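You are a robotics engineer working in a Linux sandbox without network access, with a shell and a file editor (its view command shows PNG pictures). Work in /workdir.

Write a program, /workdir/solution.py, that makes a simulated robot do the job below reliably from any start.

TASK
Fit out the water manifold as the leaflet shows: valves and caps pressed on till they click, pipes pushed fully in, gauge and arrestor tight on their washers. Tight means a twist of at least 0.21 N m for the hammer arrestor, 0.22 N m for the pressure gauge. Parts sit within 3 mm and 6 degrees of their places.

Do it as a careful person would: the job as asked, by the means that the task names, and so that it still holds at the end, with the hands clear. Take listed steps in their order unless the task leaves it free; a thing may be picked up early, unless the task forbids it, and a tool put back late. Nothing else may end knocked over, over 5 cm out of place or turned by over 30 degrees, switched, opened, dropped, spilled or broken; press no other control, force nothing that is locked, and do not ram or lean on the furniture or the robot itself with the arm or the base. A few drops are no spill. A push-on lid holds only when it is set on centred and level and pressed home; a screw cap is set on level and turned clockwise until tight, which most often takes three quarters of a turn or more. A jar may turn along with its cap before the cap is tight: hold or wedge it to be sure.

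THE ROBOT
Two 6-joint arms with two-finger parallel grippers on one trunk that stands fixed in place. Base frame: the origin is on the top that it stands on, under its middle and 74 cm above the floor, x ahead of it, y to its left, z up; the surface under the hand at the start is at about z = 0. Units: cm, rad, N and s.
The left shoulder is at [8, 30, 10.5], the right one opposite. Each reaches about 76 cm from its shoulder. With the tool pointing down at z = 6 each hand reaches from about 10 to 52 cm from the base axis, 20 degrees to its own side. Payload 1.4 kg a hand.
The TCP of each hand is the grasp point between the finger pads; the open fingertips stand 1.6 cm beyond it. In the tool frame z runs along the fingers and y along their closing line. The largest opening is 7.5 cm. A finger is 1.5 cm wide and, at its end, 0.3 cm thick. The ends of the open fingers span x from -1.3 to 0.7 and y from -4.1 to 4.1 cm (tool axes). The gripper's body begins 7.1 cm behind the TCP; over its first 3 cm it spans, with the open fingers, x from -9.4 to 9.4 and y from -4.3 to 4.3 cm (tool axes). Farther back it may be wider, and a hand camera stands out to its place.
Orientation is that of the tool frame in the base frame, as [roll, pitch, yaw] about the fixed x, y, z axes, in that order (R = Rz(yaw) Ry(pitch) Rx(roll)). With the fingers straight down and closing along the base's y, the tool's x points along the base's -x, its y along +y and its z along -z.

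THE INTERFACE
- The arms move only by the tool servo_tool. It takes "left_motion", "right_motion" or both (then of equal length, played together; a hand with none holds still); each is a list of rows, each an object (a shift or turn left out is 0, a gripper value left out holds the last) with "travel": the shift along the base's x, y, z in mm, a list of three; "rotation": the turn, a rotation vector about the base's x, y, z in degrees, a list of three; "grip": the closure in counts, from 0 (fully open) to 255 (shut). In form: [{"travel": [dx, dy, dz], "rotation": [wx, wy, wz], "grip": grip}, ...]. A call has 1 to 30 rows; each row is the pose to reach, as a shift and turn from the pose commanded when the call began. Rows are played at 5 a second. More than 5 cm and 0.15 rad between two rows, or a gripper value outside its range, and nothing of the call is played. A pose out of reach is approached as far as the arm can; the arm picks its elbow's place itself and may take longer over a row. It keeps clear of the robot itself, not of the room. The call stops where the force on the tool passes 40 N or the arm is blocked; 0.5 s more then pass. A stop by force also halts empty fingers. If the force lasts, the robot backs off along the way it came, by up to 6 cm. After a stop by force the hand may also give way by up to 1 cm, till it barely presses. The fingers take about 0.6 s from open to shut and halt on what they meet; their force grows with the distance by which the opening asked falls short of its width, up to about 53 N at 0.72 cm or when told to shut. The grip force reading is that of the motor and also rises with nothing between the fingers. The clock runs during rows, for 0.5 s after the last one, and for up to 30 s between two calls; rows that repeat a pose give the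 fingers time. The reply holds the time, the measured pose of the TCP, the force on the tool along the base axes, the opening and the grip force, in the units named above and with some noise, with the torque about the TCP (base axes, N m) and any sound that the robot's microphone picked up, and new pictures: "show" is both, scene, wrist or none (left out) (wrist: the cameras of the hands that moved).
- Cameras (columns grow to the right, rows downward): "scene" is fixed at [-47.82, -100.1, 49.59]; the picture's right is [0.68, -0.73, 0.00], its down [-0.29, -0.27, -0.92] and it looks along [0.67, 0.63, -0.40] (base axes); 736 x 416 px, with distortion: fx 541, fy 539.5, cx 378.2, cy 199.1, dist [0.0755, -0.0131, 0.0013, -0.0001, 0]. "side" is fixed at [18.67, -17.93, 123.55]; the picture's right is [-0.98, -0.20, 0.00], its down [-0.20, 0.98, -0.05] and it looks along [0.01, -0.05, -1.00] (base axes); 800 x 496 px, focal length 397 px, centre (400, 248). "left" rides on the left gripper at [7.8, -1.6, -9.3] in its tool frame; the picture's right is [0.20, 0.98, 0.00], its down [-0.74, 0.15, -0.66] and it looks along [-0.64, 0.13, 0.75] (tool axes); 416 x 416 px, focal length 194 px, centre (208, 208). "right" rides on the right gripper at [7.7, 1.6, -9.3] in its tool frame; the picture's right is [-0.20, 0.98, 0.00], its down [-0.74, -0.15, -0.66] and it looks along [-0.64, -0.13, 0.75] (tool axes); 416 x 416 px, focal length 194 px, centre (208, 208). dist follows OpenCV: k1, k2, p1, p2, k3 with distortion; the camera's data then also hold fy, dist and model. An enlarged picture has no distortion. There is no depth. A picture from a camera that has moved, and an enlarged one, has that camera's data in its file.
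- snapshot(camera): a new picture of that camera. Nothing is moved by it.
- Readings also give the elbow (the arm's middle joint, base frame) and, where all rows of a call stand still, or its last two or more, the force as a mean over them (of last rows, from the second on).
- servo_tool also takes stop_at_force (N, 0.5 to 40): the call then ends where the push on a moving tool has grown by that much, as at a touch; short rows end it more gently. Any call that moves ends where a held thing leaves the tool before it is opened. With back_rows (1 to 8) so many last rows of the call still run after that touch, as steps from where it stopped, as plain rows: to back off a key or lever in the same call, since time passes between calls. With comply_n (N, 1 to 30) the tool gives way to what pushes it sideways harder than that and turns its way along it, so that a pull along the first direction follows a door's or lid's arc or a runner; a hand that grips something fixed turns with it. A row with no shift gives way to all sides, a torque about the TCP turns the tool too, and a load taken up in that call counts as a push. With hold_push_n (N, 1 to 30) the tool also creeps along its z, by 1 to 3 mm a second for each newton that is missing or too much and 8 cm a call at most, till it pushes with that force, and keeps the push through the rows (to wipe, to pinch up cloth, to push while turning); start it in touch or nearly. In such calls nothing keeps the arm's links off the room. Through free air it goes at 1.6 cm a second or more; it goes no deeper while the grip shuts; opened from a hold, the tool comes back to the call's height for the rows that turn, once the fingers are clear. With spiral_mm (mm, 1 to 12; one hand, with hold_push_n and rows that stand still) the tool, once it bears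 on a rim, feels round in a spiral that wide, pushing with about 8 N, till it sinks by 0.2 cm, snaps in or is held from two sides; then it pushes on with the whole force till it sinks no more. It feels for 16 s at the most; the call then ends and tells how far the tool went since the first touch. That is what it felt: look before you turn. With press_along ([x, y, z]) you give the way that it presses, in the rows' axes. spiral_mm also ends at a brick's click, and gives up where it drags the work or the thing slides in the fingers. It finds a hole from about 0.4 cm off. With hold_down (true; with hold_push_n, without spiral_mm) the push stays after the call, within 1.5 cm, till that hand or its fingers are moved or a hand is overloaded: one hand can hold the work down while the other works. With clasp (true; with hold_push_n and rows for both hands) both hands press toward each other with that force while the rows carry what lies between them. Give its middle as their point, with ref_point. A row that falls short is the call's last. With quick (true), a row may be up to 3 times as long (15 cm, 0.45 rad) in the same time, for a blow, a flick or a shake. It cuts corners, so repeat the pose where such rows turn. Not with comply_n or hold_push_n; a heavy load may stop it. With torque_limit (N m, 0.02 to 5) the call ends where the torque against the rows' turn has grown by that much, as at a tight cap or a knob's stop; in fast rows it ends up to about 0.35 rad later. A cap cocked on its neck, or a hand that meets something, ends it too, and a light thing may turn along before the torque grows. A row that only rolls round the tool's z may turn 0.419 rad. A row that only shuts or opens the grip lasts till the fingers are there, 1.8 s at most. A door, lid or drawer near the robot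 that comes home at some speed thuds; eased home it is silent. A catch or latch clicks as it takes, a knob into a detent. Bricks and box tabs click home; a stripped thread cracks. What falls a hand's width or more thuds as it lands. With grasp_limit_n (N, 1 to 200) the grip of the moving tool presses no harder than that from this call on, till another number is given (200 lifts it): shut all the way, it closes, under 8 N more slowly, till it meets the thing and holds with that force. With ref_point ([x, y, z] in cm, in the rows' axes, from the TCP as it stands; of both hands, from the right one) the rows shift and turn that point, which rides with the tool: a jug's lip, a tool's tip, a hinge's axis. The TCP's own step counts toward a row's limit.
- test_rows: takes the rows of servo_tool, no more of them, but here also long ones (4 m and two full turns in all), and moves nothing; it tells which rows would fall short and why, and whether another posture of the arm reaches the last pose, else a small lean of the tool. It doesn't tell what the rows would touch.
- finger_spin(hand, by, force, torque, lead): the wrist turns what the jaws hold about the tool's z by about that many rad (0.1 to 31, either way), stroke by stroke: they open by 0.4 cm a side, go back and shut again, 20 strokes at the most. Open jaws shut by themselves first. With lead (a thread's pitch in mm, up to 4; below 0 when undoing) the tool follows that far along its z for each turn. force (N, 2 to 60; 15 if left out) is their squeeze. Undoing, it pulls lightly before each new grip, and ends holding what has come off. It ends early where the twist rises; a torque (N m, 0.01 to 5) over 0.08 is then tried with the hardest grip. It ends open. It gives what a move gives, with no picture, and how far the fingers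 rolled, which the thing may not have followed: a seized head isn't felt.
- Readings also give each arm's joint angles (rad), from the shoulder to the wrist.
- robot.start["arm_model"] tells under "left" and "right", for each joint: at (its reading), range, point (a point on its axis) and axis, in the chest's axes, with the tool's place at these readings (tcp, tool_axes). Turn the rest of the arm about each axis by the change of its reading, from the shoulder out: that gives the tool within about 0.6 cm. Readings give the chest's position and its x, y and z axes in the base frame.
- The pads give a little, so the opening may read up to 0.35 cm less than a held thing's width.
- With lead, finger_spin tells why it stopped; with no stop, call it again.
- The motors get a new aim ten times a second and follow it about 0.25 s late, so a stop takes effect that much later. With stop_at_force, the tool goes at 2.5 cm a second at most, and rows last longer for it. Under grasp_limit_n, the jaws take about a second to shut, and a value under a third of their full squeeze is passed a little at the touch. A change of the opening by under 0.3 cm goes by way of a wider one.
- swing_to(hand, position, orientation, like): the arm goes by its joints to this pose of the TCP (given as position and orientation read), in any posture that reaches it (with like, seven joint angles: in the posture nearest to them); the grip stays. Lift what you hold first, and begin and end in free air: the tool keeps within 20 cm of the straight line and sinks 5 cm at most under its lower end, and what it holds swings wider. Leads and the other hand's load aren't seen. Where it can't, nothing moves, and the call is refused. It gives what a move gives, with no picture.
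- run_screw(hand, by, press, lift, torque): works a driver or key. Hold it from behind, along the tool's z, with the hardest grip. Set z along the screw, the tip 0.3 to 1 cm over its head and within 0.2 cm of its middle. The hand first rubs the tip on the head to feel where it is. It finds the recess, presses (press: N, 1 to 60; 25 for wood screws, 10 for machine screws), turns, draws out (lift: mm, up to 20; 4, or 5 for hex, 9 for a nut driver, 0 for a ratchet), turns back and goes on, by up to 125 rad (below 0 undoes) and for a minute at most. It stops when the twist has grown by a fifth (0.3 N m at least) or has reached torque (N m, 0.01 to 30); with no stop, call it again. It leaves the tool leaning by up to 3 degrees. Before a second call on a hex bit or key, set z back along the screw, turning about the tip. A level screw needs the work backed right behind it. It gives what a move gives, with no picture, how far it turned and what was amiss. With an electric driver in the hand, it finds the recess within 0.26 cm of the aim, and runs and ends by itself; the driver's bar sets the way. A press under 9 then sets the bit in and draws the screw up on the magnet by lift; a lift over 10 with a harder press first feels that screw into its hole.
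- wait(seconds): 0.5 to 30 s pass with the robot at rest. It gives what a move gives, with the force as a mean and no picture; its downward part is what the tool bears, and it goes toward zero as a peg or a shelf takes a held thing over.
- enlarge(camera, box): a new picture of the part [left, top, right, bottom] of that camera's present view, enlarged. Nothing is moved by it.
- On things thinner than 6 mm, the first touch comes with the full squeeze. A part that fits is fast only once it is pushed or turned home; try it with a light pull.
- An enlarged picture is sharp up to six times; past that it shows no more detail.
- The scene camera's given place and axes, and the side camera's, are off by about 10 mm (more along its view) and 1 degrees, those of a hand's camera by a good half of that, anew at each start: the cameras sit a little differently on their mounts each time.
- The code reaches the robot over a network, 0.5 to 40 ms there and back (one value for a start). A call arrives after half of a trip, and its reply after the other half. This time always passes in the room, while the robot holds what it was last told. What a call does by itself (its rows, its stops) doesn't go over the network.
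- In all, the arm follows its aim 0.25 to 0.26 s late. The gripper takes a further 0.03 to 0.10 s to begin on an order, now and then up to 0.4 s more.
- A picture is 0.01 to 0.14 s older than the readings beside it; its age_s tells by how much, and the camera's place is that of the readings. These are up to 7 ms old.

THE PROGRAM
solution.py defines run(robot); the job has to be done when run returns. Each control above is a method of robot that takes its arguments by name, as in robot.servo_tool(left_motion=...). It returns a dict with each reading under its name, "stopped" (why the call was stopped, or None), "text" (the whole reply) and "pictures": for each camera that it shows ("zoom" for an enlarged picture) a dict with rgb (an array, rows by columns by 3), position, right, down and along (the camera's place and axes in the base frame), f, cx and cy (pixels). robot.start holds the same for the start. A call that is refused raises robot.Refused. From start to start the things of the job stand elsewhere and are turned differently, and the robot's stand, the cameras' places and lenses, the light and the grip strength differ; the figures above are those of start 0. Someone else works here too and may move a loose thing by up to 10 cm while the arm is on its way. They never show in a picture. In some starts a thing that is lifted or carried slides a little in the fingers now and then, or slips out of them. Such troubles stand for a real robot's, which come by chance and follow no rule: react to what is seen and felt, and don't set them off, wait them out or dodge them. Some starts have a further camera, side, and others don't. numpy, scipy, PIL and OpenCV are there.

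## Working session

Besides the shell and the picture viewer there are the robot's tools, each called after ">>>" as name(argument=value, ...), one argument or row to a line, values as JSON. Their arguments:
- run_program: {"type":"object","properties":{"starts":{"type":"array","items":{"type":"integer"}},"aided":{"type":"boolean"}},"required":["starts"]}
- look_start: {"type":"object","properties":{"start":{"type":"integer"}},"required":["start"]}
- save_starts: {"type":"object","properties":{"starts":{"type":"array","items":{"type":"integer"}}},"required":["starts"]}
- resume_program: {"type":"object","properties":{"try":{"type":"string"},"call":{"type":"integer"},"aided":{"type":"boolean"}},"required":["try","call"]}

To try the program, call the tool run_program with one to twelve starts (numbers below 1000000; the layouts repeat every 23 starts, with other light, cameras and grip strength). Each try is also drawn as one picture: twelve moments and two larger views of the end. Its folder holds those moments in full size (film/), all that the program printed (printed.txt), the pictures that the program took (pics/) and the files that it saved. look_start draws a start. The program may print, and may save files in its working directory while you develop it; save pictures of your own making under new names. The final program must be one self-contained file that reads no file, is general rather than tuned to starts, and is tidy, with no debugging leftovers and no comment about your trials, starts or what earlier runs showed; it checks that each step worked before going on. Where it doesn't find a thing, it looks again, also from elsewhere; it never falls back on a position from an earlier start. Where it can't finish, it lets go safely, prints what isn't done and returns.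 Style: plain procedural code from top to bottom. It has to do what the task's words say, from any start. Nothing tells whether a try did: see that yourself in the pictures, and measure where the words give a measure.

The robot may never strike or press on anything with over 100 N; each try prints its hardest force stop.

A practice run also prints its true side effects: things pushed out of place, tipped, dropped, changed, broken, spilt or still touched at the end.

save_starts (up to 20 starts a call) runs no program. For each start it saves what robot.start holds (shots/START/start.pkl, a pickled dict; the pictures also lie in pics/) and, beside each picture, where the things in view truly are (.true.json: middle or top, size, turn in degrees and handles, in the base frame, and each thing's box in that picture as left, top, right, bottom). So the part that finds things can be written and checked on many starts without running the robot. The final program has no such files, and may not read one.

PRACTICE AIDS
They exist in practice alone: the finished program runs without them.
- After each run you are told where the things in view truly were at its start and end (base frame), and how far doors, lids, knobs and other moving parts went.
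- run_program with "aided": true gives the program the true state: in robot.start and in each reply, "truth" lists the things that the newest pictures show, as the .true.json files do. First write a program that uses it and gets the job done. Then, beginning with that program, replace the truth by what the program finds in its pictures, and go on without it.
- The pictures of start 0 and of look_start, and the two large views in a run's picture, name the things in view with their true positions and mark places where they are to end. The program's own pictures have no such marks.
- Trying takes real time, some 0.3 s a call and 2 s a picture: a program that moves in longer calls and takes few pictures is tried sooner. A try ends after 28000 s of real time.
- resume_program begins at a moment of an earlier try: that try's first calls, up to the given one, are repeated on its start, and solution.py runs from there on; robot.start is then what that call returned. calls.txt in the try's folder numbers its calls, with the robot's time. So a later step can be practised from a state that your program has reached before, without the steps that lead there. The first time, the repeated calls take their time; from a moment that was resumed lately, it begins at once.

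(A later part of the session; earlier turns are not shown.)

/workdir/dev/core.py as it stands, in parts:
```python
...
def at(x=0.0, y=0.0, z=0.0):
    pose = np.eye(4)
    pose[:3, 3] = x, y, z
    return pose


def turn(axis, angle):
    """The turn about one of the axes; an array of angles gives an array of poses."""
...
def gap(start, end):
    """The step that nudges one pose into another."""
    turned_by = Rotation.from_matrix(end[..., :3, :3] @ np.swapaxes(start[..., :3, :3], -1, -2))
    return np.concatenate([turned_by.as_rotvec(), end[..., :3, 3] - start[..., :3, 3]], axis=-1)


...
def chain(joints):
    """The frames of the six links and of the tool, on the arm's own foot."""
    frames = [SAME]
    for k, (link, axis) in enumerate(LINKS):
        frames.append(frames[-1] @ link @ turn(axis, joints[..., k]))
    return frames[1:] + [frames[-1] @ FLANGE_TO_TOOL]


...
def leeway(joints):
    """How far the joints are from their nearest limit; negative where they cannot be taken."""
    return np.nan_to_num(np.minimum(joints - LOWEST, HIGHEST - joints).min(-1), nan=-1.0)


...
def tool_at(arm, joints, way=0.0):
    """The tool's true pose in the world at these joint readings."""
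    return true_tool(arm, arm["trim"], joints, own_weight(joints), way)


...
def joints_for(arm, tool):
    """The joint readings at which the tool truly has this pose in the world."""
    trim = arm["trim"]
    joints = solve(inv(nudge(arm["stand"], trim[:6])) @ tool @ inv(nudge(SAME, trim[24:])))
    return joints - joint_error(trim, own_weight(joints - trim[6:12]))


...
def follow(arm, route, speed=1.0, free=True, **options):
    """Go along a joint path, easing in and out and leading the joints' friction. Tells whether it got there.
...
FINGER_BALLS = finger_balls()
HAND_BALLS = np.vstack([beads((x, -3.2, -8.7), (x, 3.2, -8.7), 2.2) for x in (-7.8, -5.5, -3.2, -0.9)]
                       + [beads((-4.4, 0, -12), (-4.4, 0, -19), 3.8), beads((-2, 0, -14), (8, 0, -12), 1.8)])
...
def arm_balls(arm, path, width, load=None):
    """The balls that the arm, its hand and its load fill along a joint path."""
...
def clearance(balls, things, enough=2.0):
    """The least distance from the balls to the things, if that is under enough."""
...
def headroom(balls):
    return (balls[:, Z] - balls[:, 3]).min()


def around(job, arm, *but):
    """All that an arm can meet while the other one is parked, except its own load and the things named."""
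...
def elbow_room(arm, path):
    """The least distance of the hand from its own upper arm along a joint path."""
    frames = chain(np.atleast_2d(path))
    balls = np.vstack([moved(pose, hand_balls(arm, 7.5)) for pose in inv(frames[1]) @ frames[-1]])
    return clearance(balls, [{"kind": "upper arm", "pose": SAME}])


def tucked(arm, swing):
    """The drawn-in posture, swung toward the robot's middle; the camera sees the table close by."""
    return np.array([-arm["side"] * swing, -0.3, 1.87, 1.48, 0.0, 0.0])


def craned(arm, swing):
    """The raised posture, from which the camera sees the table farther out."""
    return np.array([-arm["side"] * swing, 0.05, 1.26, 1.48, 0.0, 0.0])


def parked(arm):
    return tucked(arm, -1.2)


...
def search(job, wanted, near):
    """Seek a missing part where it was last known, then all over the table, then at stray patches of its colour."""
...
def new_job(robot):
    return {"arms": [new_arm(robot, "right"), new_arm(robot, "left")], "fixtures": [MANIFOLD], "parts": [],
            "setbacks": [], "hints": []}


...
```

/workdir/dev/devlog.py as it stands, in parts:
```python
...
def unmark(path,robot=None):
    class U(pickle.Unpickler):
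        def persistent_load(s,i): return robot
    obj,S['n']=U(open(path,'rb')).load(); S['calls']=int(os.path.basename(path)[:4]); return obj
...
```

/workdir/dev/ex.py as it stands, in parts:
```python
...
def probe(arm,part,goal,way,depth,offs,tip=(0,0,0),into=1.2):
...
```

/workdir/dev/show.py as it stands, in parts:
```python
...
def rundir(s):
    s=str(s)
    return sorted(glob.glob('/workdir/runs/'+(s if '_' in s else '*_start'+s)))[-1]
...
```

```bash
cd /workdir && W=200 dev/lg 25 452 467 "guess|calibrate|fix"; W=200 dev/lg 26 270 285 "guess|calibrate|fix"; W=200 dev/lg 29 474 486 "guess|calibrate|fix"
```

```text
 452 679.0 IN PLACE cap 191 0.493 0.493 0.825 [0.02 0.1 0. 0.01 -0.01 -0.04]
 452 679.0 STEP 6 valve 14.7
 452 679.0 plan valve 162 12 [(2.958)] right [0.21 0.44] [-0.33 0.21 1.87 1.02 0.18 1.44 0.51 0.03 1.86 1.09 0.08 0.55]
 452 679.0 plan valve 128 8 [(2.545)] right [0.11 0.44] [-0.74 0.68 1.2 1.25 -0. 0.76 0.47 0.18 1.72 1.24 -0.01 0.51]
 452 679.0 plan valve 134 8 [(2.070)] right [0.15 1.61] [-1.32 0.57 1.47 1.25 0.1 -0.54 0.43 0.33 1.61 1.36 -0.09 0.46]
 452 679.0 plan valve 153 2 [(2.702)] right [0.78 1.61] [-1.01 -0.32 2.48 0.92 -0.16 1.94 0.43 0.33 1.61 1.36 -0.09 0.46]
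 452 679.0 travel right [-1.32 0.54 1.27 1.48 0.1 -0.54] [0.65 9.05 0.65]
 453 688.5 follow 14 miss [3. -8. -5. 8. 3. -3.] way [-1. 1. -0. 0. 0. 0.] lag [4. 8. 8. 10. 7. 6.] [-0.2 -0.1 0.9] 0.02
 457 689.9 check_place valve 194 0.506 0.59 [-0.01 -0.01 -0.39 -0.21 0.06 -0.15] [-19.76 -33.35 -0.01]
 459 693.9 follow 8 miss [-1. -10. 8. -4. 4. -1.] way [-0. 1. 1. -1. -0. 0.] lag [4. 8. 8. 10. 7. 6.] [1.5 0.8 1.3] 0.05
 460 693.9 check_place valve 195 0.514 0.52 [0.01 -0.01 -0.07 -0.01 -0. 0.01] [-19.77 -33.35 -0.]
 460 693.9 close_in [0.1 0.01 -0.17] [1.5 0.8 1.3]
 461 695.3 shut 2.7
 462 697.0 follow 5 miss [4. 9. 4. -8. 1. 5.] way [0. -1. -1. 1. 0. 0.] lag [4. 8. 8. 10. 7. 6.] [-0.1 0.9 -3.3] 0.05
 463 697.0 check_hold valve 196 0.521 0.522 [-0.15 0.1 -0.15 -0.01 0.01 -0.02] [-0.72 0.03 3.9] 2.7
 463 697.0 travel right [0.43 0.29 1.46 1.52 -0.08 0.47] [2.16 11.26 0.87]
 464 701.6 >> servo_tool right hand out of reach, approached as far as the arm can: row 18 (row 18: joint 4 at its end (1 is at the shoulder); short by 2.2 cm and 0.035 rad)
 465 703.5 follow 6 miss [1. -23. 29. 1. -8. 5.] way [-0. -1. -1. -0. -0. -0.] lag [4. 9. 8. 10. 7. 6.] [2. -0.7 -1.] 0.01
 465 703.5 ERROR travel
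 465 703.5 ASIDE
 465 703.5 travel right [1.36 -0.25 2.3 1.1 0.16 -1.48] [0. 21.76 2.18]
 467 712.1 follow 33 miss [15. 18. -13. 19. -12. 21.] way [1. -0. 1. -1. 0. -0.] lag [4. 9. 8. 10. 7. 6.] [1. 2. 1.8] 0.0
 272 387.9 follow 34 miss [-7. 6. -7. -11. -6. -1.] way [-0. -1. 1. -0. 0. -1.] lag [5. 8. 12. 12. 9. 6.] [0.1 2.4 1.3] -0.04
 274 397.0 >> servo_tool stopped in row 30 (right hand): the torque grew by the amount asked; the commanded pose is now the measured one
 274 397.0 stroke 19 19 42 61 25.4 False -0.06 [-0.6 0.9 0.2] 2.68 9.814
 275 398.1 twist 0.27 0.09 [0.75 0.31 1.55 1.22 0.01 0.15]
 276 399.3 twist 0.43 0.09 [0.75 0.31 1.55 1.22 0.01 0.19]
 277 400.5 twist 0.44 0.09 [0.74 0.31 1.55 1.22 0.01 0.24]
 278 401.6 twist 0.58 0.09 [0.74 0.31 1.55 1.22 0.01 0.28]
 281 406.6 follow 8 miss [2. 11. -10. -20. 6. -2.] way [-0. 0. -1. 1. 0. 0.] lag [5. 8. 12. 12. 9. 6.] [-1.2 0.1 -2.3] 0.01
 282 406.6 IN PLACE arrestor 135 0.539 0.539 0.782 [0.07 -0.29 0. -0. 0.01 0.14]
 282 406.6 STEP 3 gauge -21.5
 282 406.6 plan gauge 548 2 [(2.482)] right [0.14 2.34] [-0.75 0.83 1. 1.24 0.01 1.1 -0.77 0.32 1.53 1.22 0.01 0.03]
 282 406.6 travel right [-0.75 0.85 0.8 1.42 0.01 1.1] [0.72 16.41 1.34]
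 283 408.5 >> servo_tool right hand out of reach, approached as far as the arm can: row 3 (row 3: joint 4 at its end (1 is at the shoulder); short by 1.0 cm and 0.052 rad)
 284 409.5 >> servo_tool right hand out of reach, approached as far as the arm can: row 2 (row 2: joint 4 at its end (1 is at the shoulder); short by 1.5 cm and 0.035 rad)
 284 409.5 ERROR travel
 285 409.5 check_place gauge 136 0.0 0.0 [0. -0. 0. 0. 0. 0.] [12.94 -27.52 0.]
 474 754.6 follow 9 miss [-1. 17. -9. 10. -3. -3.] way [-0. -1. 1. -1. -0. -0.] lag [4. 10. 11. 12. 11. 6.] [2.4 -7.1 1.6] -0.01
 475 754.6 check_place valve 203 0.513 0.744 [0.01 -0.03 -1.53 -0.11 -0.09 -0.01] [-2.63 -54.92 -0.07]
 475 754.6 close_in [0.69 0.12 0.45] [2.4 -7.1 1.6]
 476 757.1 follow 8 miss [1. -8. 33. -15. -0. -3.] way [0. -0. -0. 0. 0. -0.] lag [4. 10. 11. 12. 11. 6.] [2.3 -5.6 0.1] 0.01
 477 759.4 follow 8 miss [-0. -8. 23. -9. 1. 1.] way [-0. -1. 1. -1. 0. 0.] lag [4. 10. 11. 12. 11. 6.] [1.7 -3.7 0.4] 0.03
 478 759.4 check_place valve 204 0.479 0.667 [0. 0.01 1.19 -0.04 0.03 0.01] [-2.67 -54.89 -0.06]
 478 759.4 close_in [-0.12 -0.03 -0.17] [1.7 -3.7 0.4]
 479 760.9 shut 2.69
 480 762.8 follow 6 miss [-1. 8. 1. 13. 0. 2.] way [0. 1. -1. 1. 0. -0.] lag [4. 10. 11. 12. 11. 6.] [-0.2 -0.4 -0.3] 0.06
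 481 762.8 check_hold valve 205 0.451 0.47 [0.11 0.44 -0.24 0.04 -0.02 -0.02] [2.45 -0.01 3.12] 2.69
 481 762.8 travel right [-0.1 0.29 1.76 1.18 -0.7 -1.71] [2.16 22.09 2.17]
 483 771.0 >> servo_tool right hand out of reach, approached as far as the arm can: row 1 (row 1: joint 4 at its end (1 is at the shoulder); short by 0.8 cm and 0.035 rad)
 484 772.9 follow 6 miss [2. -1. -5. 11. -8. -9.] way [-0. -1. -1. -0. -1. -0.] lag [4. 10. 11. 12. 11. 6.] [1. 1.3 -2.2] 0.0
 484 772.9 ERROR travel
 484 772.9 ASIDE
 484 772.9 travel right [0.59 0.29 1.8 0.49 -0.44 -0.61] [0. 6.09 2.18]
 485 777.0 follow 14 miss [11. -11. 12. 4. 14. 13.] way [1. 1. 1. -1. 1. 1.] lag [4. 10. 11. 12. 11. 6.] [1.4 -0.4 0.8] 0.07
 486 777.0 check_hold valve 206 0.429 0.418 [-0.01 0.34 -0.11 0.01 -0. 0.02] [2.47 -0.01 3.14] 2.69
```

```bash
cd /workdir && cat > dev/probe.py <<'EOF'
import os; os.environ['OPENBLAS_NUM_THREADS']='1'
import pickle
from core import *
def test(arm,path):
    tools=chain(np.array([arm['aim'],*path]))[-1]
    rows=[{"rotation": np.degrees(s[:3]).tolist(), "travel": (10*s[3:]).tolist()} for s in gap(tools[0],tools[1:])]
    try: return arm['robot'].test_rows(**{arm['name']+'_motion':rows})['text']
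    except arm['robot'].Refused as e: return 'REFUSED '+str(e)
def run(robot):
    job=new_job(robot); f=open('log.txt','w')
    for arm in job['arms']:
        follow(arm,[craned(arm,0),tucked(arm,0)]); follow(arm,[parked(arm)])
    arm=job['arms'][0]; q0=np.array([0,0.1,1.5,0.8,0,0])
    for d in (.2,-.2,.2,0): follow(arm,[q0+d])
    for j,a,b in ((3,1.42,1.7),(3,-1.42,-1.7),(4,1.3,1.56),(5,1.9,2.18),(5,-1.9,-2.18),(2,.53,.25),(0,-2.4,-2.68)):
        P=np.tile(q0,(30,1)); P[1:,j]=np.linspace(a,b,29); P[0,j]=(a+q0[j])/2
        print(j,a,b,test(arm,P)[:700],file=f,flush=True)
    rng=np.random.default_rng(int(abs(robot.start['left_position'][0]*1000))); out=[]
    for k in range(260):
        if k==130:
            follow(arm,[tucked(arm,0),parked(arm)]); arm=job['arms'][1]; follow(arm,[tucked(arm,0)])
            for d in (.2,-.2,.2,0): follow(arm,[q0+d])
        while True:
            c=[(0,0),arm['foot'][:2,3],arm['foot'][:2,3]*[1,-1]][[0,0,1,1,2][k%5]]
            r,a=rng.uniform(3,16),rng.uniform(-1.5,1.5)
            T=at(c[0]+r*np.cos(a),c[1]+r*np.sin(a),rng.uniform(1.5,16 if k%3 else 35))@turn(Z,rng.uniform(0,6.3))@turn(Y,np.pi-rng.uniform(0,1))@turn(Z,rng.uniform(0,6.3))
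            q=joints_for(arm,T); s=joints_for(arm,at(14*np.cos(a*.6),14*np.sin(a*.6),0)@T)
            if min(leeway(q),leeway(s))<.05 or headroom(arm_balls(arm,q,7.5))<0: continue
            body=around(job,arm)
            if clearance(arm_balls(arm,s,7.5),body,9)>4 and clearance(arm_balls(arm,q,7.5),body,9)<1: break
        P=np.vstack([np.linspace(q0,s,6)[1:],np.linspace(s,q,26)[1:]])
        out.append((arm['name'],P,test(arm,P)))
    pickle.dump(out,open('out.pkl','wb'))
EOF
cat > solution.py <<'EOF'
import sys
sys.path.insert(0,'/workdir/dev')
import probe
def run(robot): probe.run(robot)
EOF
python - <<'EOF'
import sys; sys.path.insert(0,'/workdir/dev')
from show import *
for s in (12,13,14,23,24,25,26,28,29,31,32,33):
    job=devlog.unmark(sorted(glob.glob(rundir(s)+'/marks/*_job.pkl'))[-1])[0]
    print(s,*[(a['name'],np.degrees(a['trim'][6:12]).round(1),len(a['fixes'])) for a in job['arms']])
EOF
```

```text
12 ('right', array([ 0. , -0.1, -1.1, -1.3,  0. ,  2.6]), 37) ('left', array([ 0. , -1.1, -0.1,  2.7, -0.3,  0.2]), 8)
13 ('right', array([ 0. ,  0. , -0.5, -0.3, -1.1,  1.9]), 62) ('left', array([-0. , -0.1, -0.2,  1. ,  0.1, -0.6]), 7)
14 ('right', array([-0. ,  0.6, -0.6, -0.7,  0.1, -2.1]), 73) ('left', array([-0. , -0.2, -0.4, -0.9, -0.6, -1.8]), 12)
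23 ('right', array([-0. ,  0.6, -0.6, -0.5, -0.1, -2.9]), 51) ('left', array([ 0. ,  0. , -0.7,  0.4, -1.2,  1.4]), 16)
24 ('right', array([ 0. ,  0.3, -0.7,  0. ,  0.2,  2. ]), 62) ('left', array([-0. , -0.6, -0.2,  1.1,  0.1, -0.5]), 6)
25 ('right', array([-0. ,  0.1, -0.5, -0. ,  0.2, -2.3]), 66) ('left', array([-0. , -0.7, -0.2, -0.6,  2.1, -1.7]), 6)
26 ('right', array([-0. , -0.3,  0.1,  4. , -0.3, -0.9]), 42) ('left', array([ 0. , -0.3, -0.3,  3.3, -0.9,  2.7]), 6)
28 ('right', array([-0. ,  0.2, -0.1, -0.7,  0.6, -1.6]), 37) ('left', array([-0. , -0.2, -0.7, -2.8,  0.9, -5.3]), 6)
29 ('right', array([ 0. , -0. , -0.4, -0.7,  0. ,  2.1]), 61) ('left', array([-0. ,  0.1, -0.9, -1.9,  0.7, -2.7]), 19)
31 ('right', array([ 0. , -0.5, -0. , -2.9,  1.4,  3. ]), 69) ('left', array([-0. , -0.2, -0.1,  1.6,  1. , -2. ]), 16)
32 ('right', array([-0. , -0.5, -0.2, -5.3,  0.1, -1.3]), 41) ('left', array([-0. , -0.5, -0.2,  4.1,  1.6, -3.6]), 11)
33 ('right', array([-0. ,  0.3,  0.7,  0.9, -0.1, -3.4]), 65) ('left', array([ 0. , -0.5, -0.5,  0.9,  1.7,  1.1]), 7)
```

>>> run_program(
  starts=[25,26],
)

```text
start 25: the program ran to its end; ended at 51 s after 281 calls; force stops 0; side effects: none; picture: runs/020_start25/film.png
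truly, at the start (base frame, cm): red tee handle middle [36.5, -3.6, 0.9], turned -74.0 degrees; red pipe middle [35.6, 7.2, 0.8], turned -68.0 degrees; red tee handle middle [47.8, -3.7, 0.9], turned -123.0 degrees; red pipe middle [24.5, 5.5, 1.8], turned -90.0 degrees; blue tee handle middle [28.4, 21.7, 0.9], turned -54.0 degrees; blue pipe middle [23.8, 11.5, 1.8], turned -90.0 degrees; blue tee handle middle [34.3, 17.6, 0.9], turned 125.0 degrees; blue pipe middle [13.3, -1.4, 0.8], turned -85.0 degrees; fiber washer middle [21.0, -63.4, 1.8], turned -90.0 degrees; fiber washer middle [21.0, -69.6, 1.8], turned -90.0 degrees; stop valve middle [36.9, -38.0, 3.4], turned 170.0 degrees; stop valve middle [9.4, -62.6, 3.4], turned -133.0 degrees; stop valve middle [23.6, -42.9, 3.4], turned 103.0 degrees; stop valve middle [37.9, -54.0, 3.4], turned -174.0 degrees; blanking cap middle [14.7, -42.2, 1.4], turned 120.0 degrees; blanking cap middle [17.4, -51.7, 1.4], turned -101.0 degrees
truly, at the end (base frame, cm): red tee handle middle [36.5, -3.6, 0.9], turned -74.0 degrees; red pipe middle [35.6, 7.2, 0.8], turned -68.0 degrees; red tee handle middle [47.8, -3.7, 0.9], turned -123.0 degrees; red pipe middle [24.5, 5.5, 1.8], turned -90.0 degrees; blue tee handle middle [28.4, 21.7, 0.9], turned -54.0 degrees; blue pipe middle [23.8, 11.5, 1.8], turned -90.0 degrees; blue tee handle middle [34.3, 17.6, 0.9], turned 125.0 degrees; blue pipe middle [13.3, -1.4, 0.8], turned -85.0 degrees; fiber washer middle [21.0, -63.4, 1.8], turned -90.0 degrees; fiber washer middle [21.0, -69.6, 1.8], turned -90.0 degrees; stop valve middle [36.9, -38.0, 3.4], turned 170.0 degrees; stop valve middle [9.4, -62.6, 3.4], turned -133.0 degrees; stop valve middle [23.6, -42.9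, 3.4], turned 103.0 degrees; stop valve middle [37.9, -54.0, 3.4], turned -174.0 degrees; blanking cap middle [14.7, -42.2, 1.4], turned 120.0 degrees; blanking cap middle [17.4, -51.7, 1.4], turned -101.0 degrees

start 26: the program ran to its end; ended at 57 s after 281 calls; force stops 0; side effects: none; picture: runs/020_start26/film.png
truly, at the start (base frame, cm): red tee handle middle [37.7, -14.8, 0.9], turned 174.0 degrees; red pipe middle [32.5, 18.3, 0.8], turned -92.0 degrees; red tee handle middle [50.1, -30.1, 0.9], turned 39.0 degrees; red pipe middle [24.5, 5.5, 1.8], turned -90.0 degrees; blue tee handle middle [16.2, -20.1, 0.9], turned -95.0 degrees; blue pipe middle [35.1, 4.1, 0.8], turned -91.0 degrees; blue tee handle middle [22.9, -23.3, 0.9], turned -157.0 degrees; blue pipe middle [25.7, -3.0, 0.8], turned 102.0 degrees; fiber washer middle [21.0, -63.6, 1.8], turned -93.0 degrees; fiber washer middle [20.7, -69.5, 1.8], turned -93.0 degrees; stop valve middle [31.5, -60.8, 3.4], turned 168.0 degrees; stop valve middle [22.0, -46.2, 3.4], turned 122.0 degrees; stop valve middle [14.8, -64.4, 3.4], turned 30.0 degrees; stop valve middle [37.9, -71.5, 3.4], turned -138.0 degrees; blanking cap middle [37.4, -36.1, 1.4], turned -149.0 degrees; blanking cap middle [49.6, -59.6, 1.4], turned -123.0 degrees
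truly, at the end (base frame, cm): red tee handle middle [37.7, -14.8, 0.9], turned 174.0 degrees; red pipe middle [32.5, 18.3, 0.8], turned -92.0 degrees; red tee handle middle [50.1, -30.1, 0.9], turned 39.0 degrees; red pipe middle [24.5, 5.5, 1.8], turned -90.0 degrees; blue tee handle middle [16.2, -20.1, 0.9], turned -95.0 degrees; blue pipe middle [35.1, 4.1, 0.8], turned -91.0 degrees; blue tee handle middle [22.9, -23.3, 0.9], turned -157.0 degrees; blue pipe middle [25.7, -3.0, 0.8], turned 102.0 degrees; fiber washer middle [21.0, -63.6, 1.8], turned -93.0 degrees; fiber washer middle [20.7, -69.5, 1.8], turned -93.0 degrees; stop valve middle [31.5, -60.8, 3.4], turned 168.0 degrees; stop valve middle [22.0, -46.2, 3.4], turned 122.0 degrees; stop valve middle [14.8, -64.4, 3.4], turned 30.0 degrees; stop valve middle [37.9, -71.5, 3.4], turned -138.0 degrees; blanking cap middle [37.4, -36.1, 1.4], turned -149.0 degrees; blanking cap middle [49.6, -59.6, 1.4], turned -123.0 degrees
```

```bash
cd /workdir && cut -c1-420 runs/020_start25/log.txt;  cut -c1-200 runs/020_start26/log.txt
```

```text
3 1.42 1.7 right hand would fall short: row 15, 16, 17, 18, 19, 20, 21, 22, 23, 24, 25, 26, 27, 28, 29, 30 (row 15: joint 4 at its end (1 is at the shoulder); short by 0.3 cm and 0.017 rad; no clear posture reaches the last pose from here; it does with the tool turned by [0.0, -0.262, 0.0] rad about the base axes)
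3 -1.42 -1.7 right hand would fall short: row 16, 17, 18, 19, 20, 21, 22, 23, 24, 25, 26, 27, 28, 29, 30 (row 16: joint 4 at its end (1 is at the shoulder); short by 0.3 cm and 0.017 rad; no clear posture reaches the last pose from here; it does with the tool turned by [0.192, 0.192, 0.017] rad about the base axes)
4 1.3 1.56 every row is in reach
5 1.9 2.18 right hand would fall short: row 22, 23, 24, 25, 26, 27, 28, 29, 30 (row 22: joint 6 at its end (1 is at the shoulder); short by 0.3 cm and 0.035 rad; no clear posture reaches the last pose from here; it does with the tool turned by [0.384, 0.087, 0.349] rad about the base axes)
5 -1.9 -2.18 right hand would fall short: row 22, 24, 25, 26, 27, 28, 29, 30 (row 22: joint 6 at its end (1 is at the shoulder); short by 0.3 cm and 0.035 rad; no clear posture reaches the last pose from here; it does with the tool turned by [-0.384, 0.087, -0.349] rad about the base axes)
2 0.53 0.25 every row is in reach
0 -2.4 -2.68 right hand would fall short: row 21, 22, 23, 24, 25, 26, 27, 28, 29, 30 (row 21: joint 1 at its end (1 is at the shoulder); short by 0.6 cm and 0.0 rad; no clear posture reaches the last pose from here; it does with the tool turned by [0.175, 0.087, -0.175] rad about the base axes)
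3 1.42 1.7 right hand would fall short: row 16, 17, 18, 19, 20, 21, 22, 23, 24, 25, 26, 27, 28, 29, 30 (row 16: joint 4 at its end (1 is at the shoulder); short by 0.4 cm and 0.017 rad; no clear postu
3 -1.42 -1.7 right hand would fall short: row 16, 17, 18, 19, 20, 21, 22, 23, 24, 25, 26, 27, 28, 29, 30 (row 16: joint 4 at its end (1 is at the shoulder); short by 0.3 cm and 0.017 rad; no clear pos
4 1.3 1.56 every row is in reach
5 1.9 2.18 right hand would fall short: row 23, 24, 25, 26, 27, 28, 29, 30 (row 23: joint 6 at its end (1 is at the shoulder); short by 0.4 cm and 0.052 rad; no clear posture reaches the last pose fro
5 -1.9 -2.18 right hand would fall short: row 23, 24, 25, 26, 27, 28, 29, 30 (row 23: joint 6 at its end (1 is at the shoulder); short by 0.3 cm and 0.052 rad; no clear posture reaches the last pose f
2 0.53 0.25 every row is in reach
0 -2.4 -2.68 right hand would fall short: row 21, 22, 23, 24, 25, 26, 27, 28, 29, 30 (row 21: joint 1 at its end (1 is at the shoulder); short by 0.4 cm and 0.0 rad; no clear posture reaches the last 
```

```bash
cd /workdir && cat > dev/body.py <<'EOF'
import sys,re; sys.path.insert(0,'/workdir/dev')
from show import *
import collections
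job=devlog.unmark(sorted(glob.glob('/workdir/runs/019_start25/marks/*_job.pkl'))[0])[0]
job['parts']=[];job['fixtures']=[]
for a in job['arms']: a['stand']=a['foot']; a['trim']=a['trim']*0
A={a['name']:a for a in job['arms']}
D=[];C=collections.Counter()
for s in (25,26):
    for k,(n,P,t) in enumerate(pickle.load(open(f'/workdir/runs/020_start{s}/out.pkl','rb'))):
        m=re.search(r'short: row ([\d, ]+) \(row \d+: ([^;]+); short by ([\d.]+)',t)
        why=m.group(2) if m else t[:50]; C[k%5,why]+=1
        if not t.startswith('REF'): D.append((n,k%5,P,[int(x)-1 for x in m.group(1).split(',')] if m else [],why,float(m.group(3)) if m else 0))
if __name__=='__main__':
  print(sorted(C.items()))
  R=collections.defaultdict(list)
  for n,k,P,rows,why,sh in D:
    if rows and (rows[0]<6 or 'meet' not in why): continue
    arm=A[n]; q=P[rows[0]] if rows else P[-1]
    B=arm_balls(arm,q,7.5); nf=2*len(FINGER_BALLS); nh=nf+len(HAND_BALLS)
    G={'finger':B[:nf],'hand':B[nf:nh],'cam':B[nh:nh+1],'links':B[nh+1:]}
    c={(g,t['kind']+('own' if t['kind']=='foot' and t['pose'][1,3]*arm['side']>0 else '')):clearance(b,[t],20) for g,b in G.items() for t in around(job,arm)}
    c['self','upper']=elbow_room(arm,q) if elbow_room(arm,q)<2 else 20
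    key=min(c,key=c.get); R[key,why[-12:]].append(round(c[key],1))
  for k in sorted(R): print(k,len(R[k]),np.percentile(R[k],[0,25,50,75,100]))
EOF
python dev/body.py
```

```text
[((0, 'every row is in reach'), 40), ((0, 'joint 4 at its end (1 is at the shoulder)'), 1), ((0, 'joint 4, 6 at its end (1 is at the shoulder)'), 1), ((0, 'joint 6 at its end (1 is at the shoulder)'), 3), ((0, "the arm would meet the robot's body"), 59), ((1, 'every row is in reach'), 40), ((1, 'joint 4, 6 at its end (1 is at the shoulder)'), 1), ((1, 'joint 6 at its end (1 is at the shoulder)'), 1), ((1, 'the arm would meet the other arm'), 1), ((1, "the arm would meet the robot's body"), 61), ((2, 'every row is in reach'), 24), ((2, 'joint 6 at its end (1 is at the shoulder)'), 1), ((2, "the arm would meet the robot's body"), 79), ((3, 'every row is in reach'), 31), ((3, 'joint 6 at its end (1 is at the shoulder)'), 1), ((3, "the arm would meet the robot's body"), 72), ((4, 'every row is in reach'), 26), ((4, 'the arm would meet the other arm'), 70), ((4, "the arm would meet the robot's body"), 8)]
(('cam', 'foot'), ' is in reach') 2 [-0.2  -0.03  0.15  0.33  0.5 ]
(('cam', 'foot'), 'he other arm') 3 [-3.3 -2.7 -2.1 -2.1 -2.1]
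(('cam', 'foot'), "robot's body") 1 [1.7 1.7 1.7 1.7 1.7]
(('cam', 'footown'), ' is in reach') 15 [-2.   -1.05 -0.4   0.25  0.5 ]
(('cam', 'footown'), "robot's body") 20 [-2.5  -1.82 -1.6  -1.1  -0.5 ]
(('cam', 'mast'), ' is in reach') 21 [-2.3 -1.4 -0.8 -0.3  0.8]
(('cam', 'mast'), "robot's body") 19 [-2.8  -2.45 -2.2  -2.   -1.7 ]
(('cam', 'upper arm'), ' is in reach') 2 [-1.   -0.68 -0.35 -0.03  0.3 ]
(('cam', 'upper arm'), 'he other arm') 4 [-2.   -1.85 -1.75 -1.65 -1.5 ]
(('cam', 'upper arm'), "robot's body") 1 [0.1 0.1 0.1 0.1 0.1]
(('finger', 'foot'), ' is in reach') 16 [-2.1  0.   0.2  0.6  1. ]
(('finger', 'foot'), 'he other arm') 34 [-2.6  -1.8  -1.55 -0.4   0.9 ]
(('finger', 'foot'), "robot's body") 5 [-2.8 -0.2 -0.1  0.1  0.1]
(('finger', 'footown'), ' is in reach') 28 [-1.6  -0.4  -0.    0.33  1.  ]
(('finger', 'footown'), "robot's body") 57 [-3.  -1.4 -0.9 -0.6  1. ]
(('finger', 'forearm'), ' is in reach') 1 [0.4 0.4 0.4 0.4 0.4]
(('finger', 'forearm'), 'he other arm') 1 [-0.9 -0.9 -0.9 -0.9 -0.9]
(('finger', 'hand'), 'he other arm') 1 [-0.8 -0.8 -0.8 -0.8 -0.8]
(('finger', 'mast'), ' is in reach') 45 [-1.4 -0.6 -0.2  0.3  2. ]
(('finger', 'mast'), "robot's body") 61 [-2.2 -1.6 -1.4 -1.2  4.5]
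(('finger', 'upper arm'), ' is in reach') 1 [0.6 0.6 0.6 0.6 0.6]
(('finger', 'upper arm'), 'he other arm') 14 [-1.4  -1.08 -0.45 -0.07  3.1 ]
(('hand', 'foot'), 'he other arm') 4 [-2.5  -2.2  -1.85 -0.75  1.8 ]
(('hand', 'foot'), "robot's body") 1 [-0.4 -0.4 -0.4 -0.4 -0.4]
(('hand', 'footown'), ' is in reach') 1 [0.9 0.9 0.9 0.9 0.9]
(('hand', 'footown'), "robot's body") 4 [-2.8  -2.73 -1.9  -1.   -0.7 ]
(('hand', 'forearm'), 'he other arm') 4 [0.6  1.8  2.3  2.88 4.3 ]
(('hand', 'mast'), ' is in reach') 14 [-2.6  -1.03 -0.25  0.1   0.6 ]
(('hand', 'mast'), "robot's body") 37 [-3.9 -2.9 -1.7 -1.2 -0.4]
(('hand', 'upper arm'), ' is in reach') 1 [0.3 0.3 0.3 0.3 0.3]
(('hand', 'upper arm'), 'he other arm') 4 [-1.   -0.62  0.05  0.72  1.1 ]
(('links', 'footown'), ' is in reach') 2 [-1.9  -1.17 -0.45  0.28  1.  ]
(('links', 'footown'), "robot's body") 3 [-2.9  -2.65 -2.4  -1.2   0.  ]
(('links', 'forearm'), 'he other arm') 2 [-0.3  -0.12  0.05  0.23  0.4 ]
(('links', 'mast'), ' is in reach') 3 [-1.4  -0.5   0.4   0.55  0.7 ]
(('links', 'mast'), "robot's body") 3 [-3.7  -3.65 -3.6  -2.5  -1.4 ]
(('self', 'upper'), ' is in reach') 9 [-1.6 -0.7 -0.5 -0.3  0.2]
(('self', 'upper'), "robot's body") 67 [-2.4  -1.65 -1.2  -0.85  1.4 ]
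```

```bash
cd /workdir && cat > /tmp/b.py <<'EOF'
import sys; sys.path.insert(0,'/workdir/dev')
from body import *
def rep(n,q):
    arm=A[n]; q=np.array(q)
    B=arm_balls(arm,q,7.5); nf=2*len(FINGER_BALLS); nh=nf+len(HAND_BALLS)
    G={'finger':B[:nf],'hand':B[nf:nh],'cam':B[nh:nh+1],'links':B[nh+1:]}
    c={(g,t['kind']):clearance(b,[t],20) for g,b in G.items() for t in sorted(around(job,arm),key=lambda t:-clearance(B,[t],20))}
    c['self','upper']=elbow_room(arm,q) if elbow_room(arm,q)<2 else 20
    key=min(c,key=c.get); b=None
    if key[0] in G: b=min(G[key[0]],key=lambda b:clearance(b[None],around(job,arm),20))
    return c[key],key,b
for n,q in (('left',[-1.75,.05,1.26,1.48,0,0]),('right',[-0.66,0.04,2.27,1.34,0.22,-0.39]),('right',[-1.39,-0.31,2.36,1.25,-0.05,0.4]),('left',[-0.51,-0.19,2.42,1.24,0.22,-0.52]),('left',[-1.47,0.27,1.95,0.1,-0.21,-1.89])):
    print(n,q,*rep(n,q),tool_at(A[n],np.array(q))[:3,3])
for n,k,P,rows,why,sh in D:
    if rows and rows[0]>=6 and 'meet' in why:
        r=rep(n,P[rows[0]])
        if r[0]+sh>.45: print(n[0],round(r[0],1),sh,*r[1],r[2].round(1) if r[2] is not None else '',why[-4:],P[rows[0]].round(1),tool_at(A[n],P[rows[0]])[:3,3].round())
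EOF
python /tmp/b.py | sed -E 's/ +/ /g'
```

```text
left [-1.75, 0.05, 1.26, 1.48, 0, 0] -1.814105999063662 ('finger', 'mast') [-4.91 -0.79 32. 1.5 ] [ 0.74 0.95 24.49]
right [-0.66, 0.04, 2.27, 1.34, 0.22, -0.39] 0.33330121803478574 ('finger', 'foot') [ 10.45 -36.26 5.42 0.15] [ 10.85 -40.36 6.28]
right [-1.39, -0.31, 2.36, 1.25, -0.05, 0.4] 0.8534695524160542 ('finger', 'foot') [ 6.71 -38.17 5.25 0.15] [ 10.36 -39.85 6.49]
left [-0.51, -0.19, 2.42, 1.24, 0.22, -0.52] -0.8239035075141384 ('finger', 'foot') [ 9.59 24.55 4.14 0.15] [10.89 20.72 5.3 ]
left [-1.47, 0.27, 1.95, 0.1, -0.21, -1.89] 2.0243204972322 ('finger', 'foot') [ 11.75 -24.04 11.09 0.15] [ 10.44 -20.52 9.21]
r 0.1 0.5 finger foot [10.5 24. 5.6 0.2] body [1.5 0.4 1.8 0. 0.2 0.1] [14. 21. 6.]
r 0.6 0.5 hand upper arm [ 9.8 22.8 22.4 2.2] arm [ 1.4 0.6 1.1 0.7 0.2 -0.8] [19. 23. 15.]
r 1.7 0.5 cam foot [10.2 18.1 4.5 2.3] body [1.4 0.6 1.6 0.2 0.7 0.9] [23. 21. 5.]
r 0.7 0.6 finger foot [ 9.8 -37.8 9.1 0.8] body [-1.2 -0.3 2.4 1.2 -0. 0.9] [ 14. -40. 6.]
r 0.8 0.5 finger foot [ 11.2 -23.7 5.1 0.2] body [ 1.5 0.1 2.3 1.3 0.3 -0.8] [ 14. -21. 6.]
r -0.3 0.8 finger upper arm [ 8.1 24.3 19.2 1.5] arm [ 1.4 0.6 1.2 0.7 -0.2 -0.4] [14. 23. 10.]
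l 0.7 0.3 finger foot [ 9.6 -22.9 15.9 1.5] arm [-1.5 0.7 1. 1.1 -0.3 -1.1] [ 13. -19. 9.]
l 0.6 0.7 hand forearm [ 7.5 -18.7 29.4 2.2] arm [-1.6 0.4 1.3 0.7 -0.6 0.1] [ 12. -18. 19.]
l 1.0 0.9 finger foot [ 8.9 19.6 1.9 0.2] body [-1.5 -0.4 2.5 1. 0. 1.1] [11. 16. 4.]
l -0.0 0.5 finger upper arm [ 5.9 -23.1 20.5 1.5] arm [-1.5 0.6 1. 1.1 0.2 1.6] [ 13. -20. 12.]
l 0.9 0.4 finger foot [ 11.5 -22.5 10.3 1.5] arm [-1.5 0.8 1.1 1.2 -0. 0.7] [ 12. -13. 4.]
l 0.3 0.7 self upper body [-1.3 0.3 2.1 1.4 -0.3 -0.2] [13. 20. 7.]
l 2.2 0.4 hand forearm [ 8.9 -18.3 28.4 2.2] arm [-1.5 0.5 1. 1.3 -0.1 1. ] [ 14. -14. 18.]
l 1.4 0.8 self upper body [-1.5 -0.5 2.5 1. 0.1 1.1] [ 9. 16. 5.]
l 0.4 0.4 links forearm [ 10.5 -16.5 33.8 4.8] arm [-1.5 0.9 0.7 1.4 0.1 0.6] [ 11. -17. 8.]
r 0.3 0.5 finger foot [10. 22.4 10.4 1.5] arm [ 1.6 0.7 1.2 1.1 0.2 -0.4] [10. 14. 3.]
r -0.2 0.7 self upper body [-0.2 0.1 2.4 1.5 0.5 -1.3] [ 12. -43. 8.]
r 0.1 0.8 finger foot [11.8 25.8 9.4 0.2] body [ 1.4 0.4 1.8 0.1 -0.6 -1.5] [11. 22. 8.]
r 0.1 0.6 self upper body [-1. -0.6 2.4 1.2 0.2 1.1] [ 12. -41. 7.]
r 1.8 0.6 hand foot [12.4 23. 16.9 2.2] arm [ 1.5 0.6 1.2 0.7 0.6 -1.3] [23. 21. 12.]
r 1.2 0.5 finger upper arm [ 8.2 22.5 20.2 1.5] arm [ 1.5 0.7 0.9 1.3 0. -1.6] [16. 18. 13.]
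r 0.8 0.4 finger foot [12.8 25.1 14. 1.5] arm [1.5 0.7 1.2 0.9 0.5 0.6] [15. 18. 6.]
r -0.3 0.8 links forearm [10.1 17.2 32.3 4.8] arm [1.5 0.9 0.7 1.2 0.8 1.2] [20. 21. 10.]
r 4.3 0.5 hand forearm [ 9.7 12.1 32.7 3.8] arm [1.5 0.5 1.1 1.2 0.4 0.8] [14. 15. 14.]
r -0.1 0.8 self upper body [-1.4 -0.5 2.6 1.1 -0.2 -1.9] [ 9. -45. 3.]
r 2.4 0.4 hand forearm [11.2 15.8 32.4 3.8] arm [1.4 0.7 0.9 1.1 0.6 0.6] [20. 20. 16.]
l 1.2 0.7 self upper body [-1.4 -0.4 2.4 1.2 -0.1 0.7] [13. 19. 7.]
l 0.1 0.8 cam upper arm [ 6.1 -22.7 18.5 2.3] body [-1.3 0.6 1.4 0.7 0.2 -1.9] [ 12. -22. 6.]
l 0.9 0.8 finger foot [10.9 23.3 4.3 0.2] body [-0.8 -0.2 2.4 1.3 -0.1 -1.6] [13. 20. 4.]
l -0.0 0.5 links foot [ 8.1 23. 19.2 4.4] body [-1.3 -0.5 2.6 0.9 -0. 0.8] [14. 17. 3.]
l 1.0 0.6 self upper body [-1.5 0.1 2.3 1.2 -0.1 0.4] [10. 17. 3.]
l 3.1 0.6 finger upper arm [ 10.4 -21.9 18.5 1.5] arm [-1.5 0.6 1.2 1.1 -0.2 1.2] [ 16. -15. 11.]
l 1.1 0.7 hand upper arm [ 11.7 -24.5 21.9 2.2] arm [-1.5 0.6 1.1 0.8 -0.3 1.3] [ 21. -23. 14.]
l 4.5 0.4 finger mast [ 7.5 -2.9 14.7 1.5] body [-1.3 0.2 1.9 0.6 0.7 2. ] [ 11. -13. 11.]
l 0.2 0.9 finger foot [ 11.3 -24.3 14.5 1.5] arm [-1.5 0.6 1.3 0.8 -0.5 -1.7] [ 13. -22. 7.]
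l 0.1 0.8 finger foot [ 9.8 36.4 4.2 0.2] body [ 1. -0.2 2.4 1.2 0.1 0.9] [10. 41. 4.]
```

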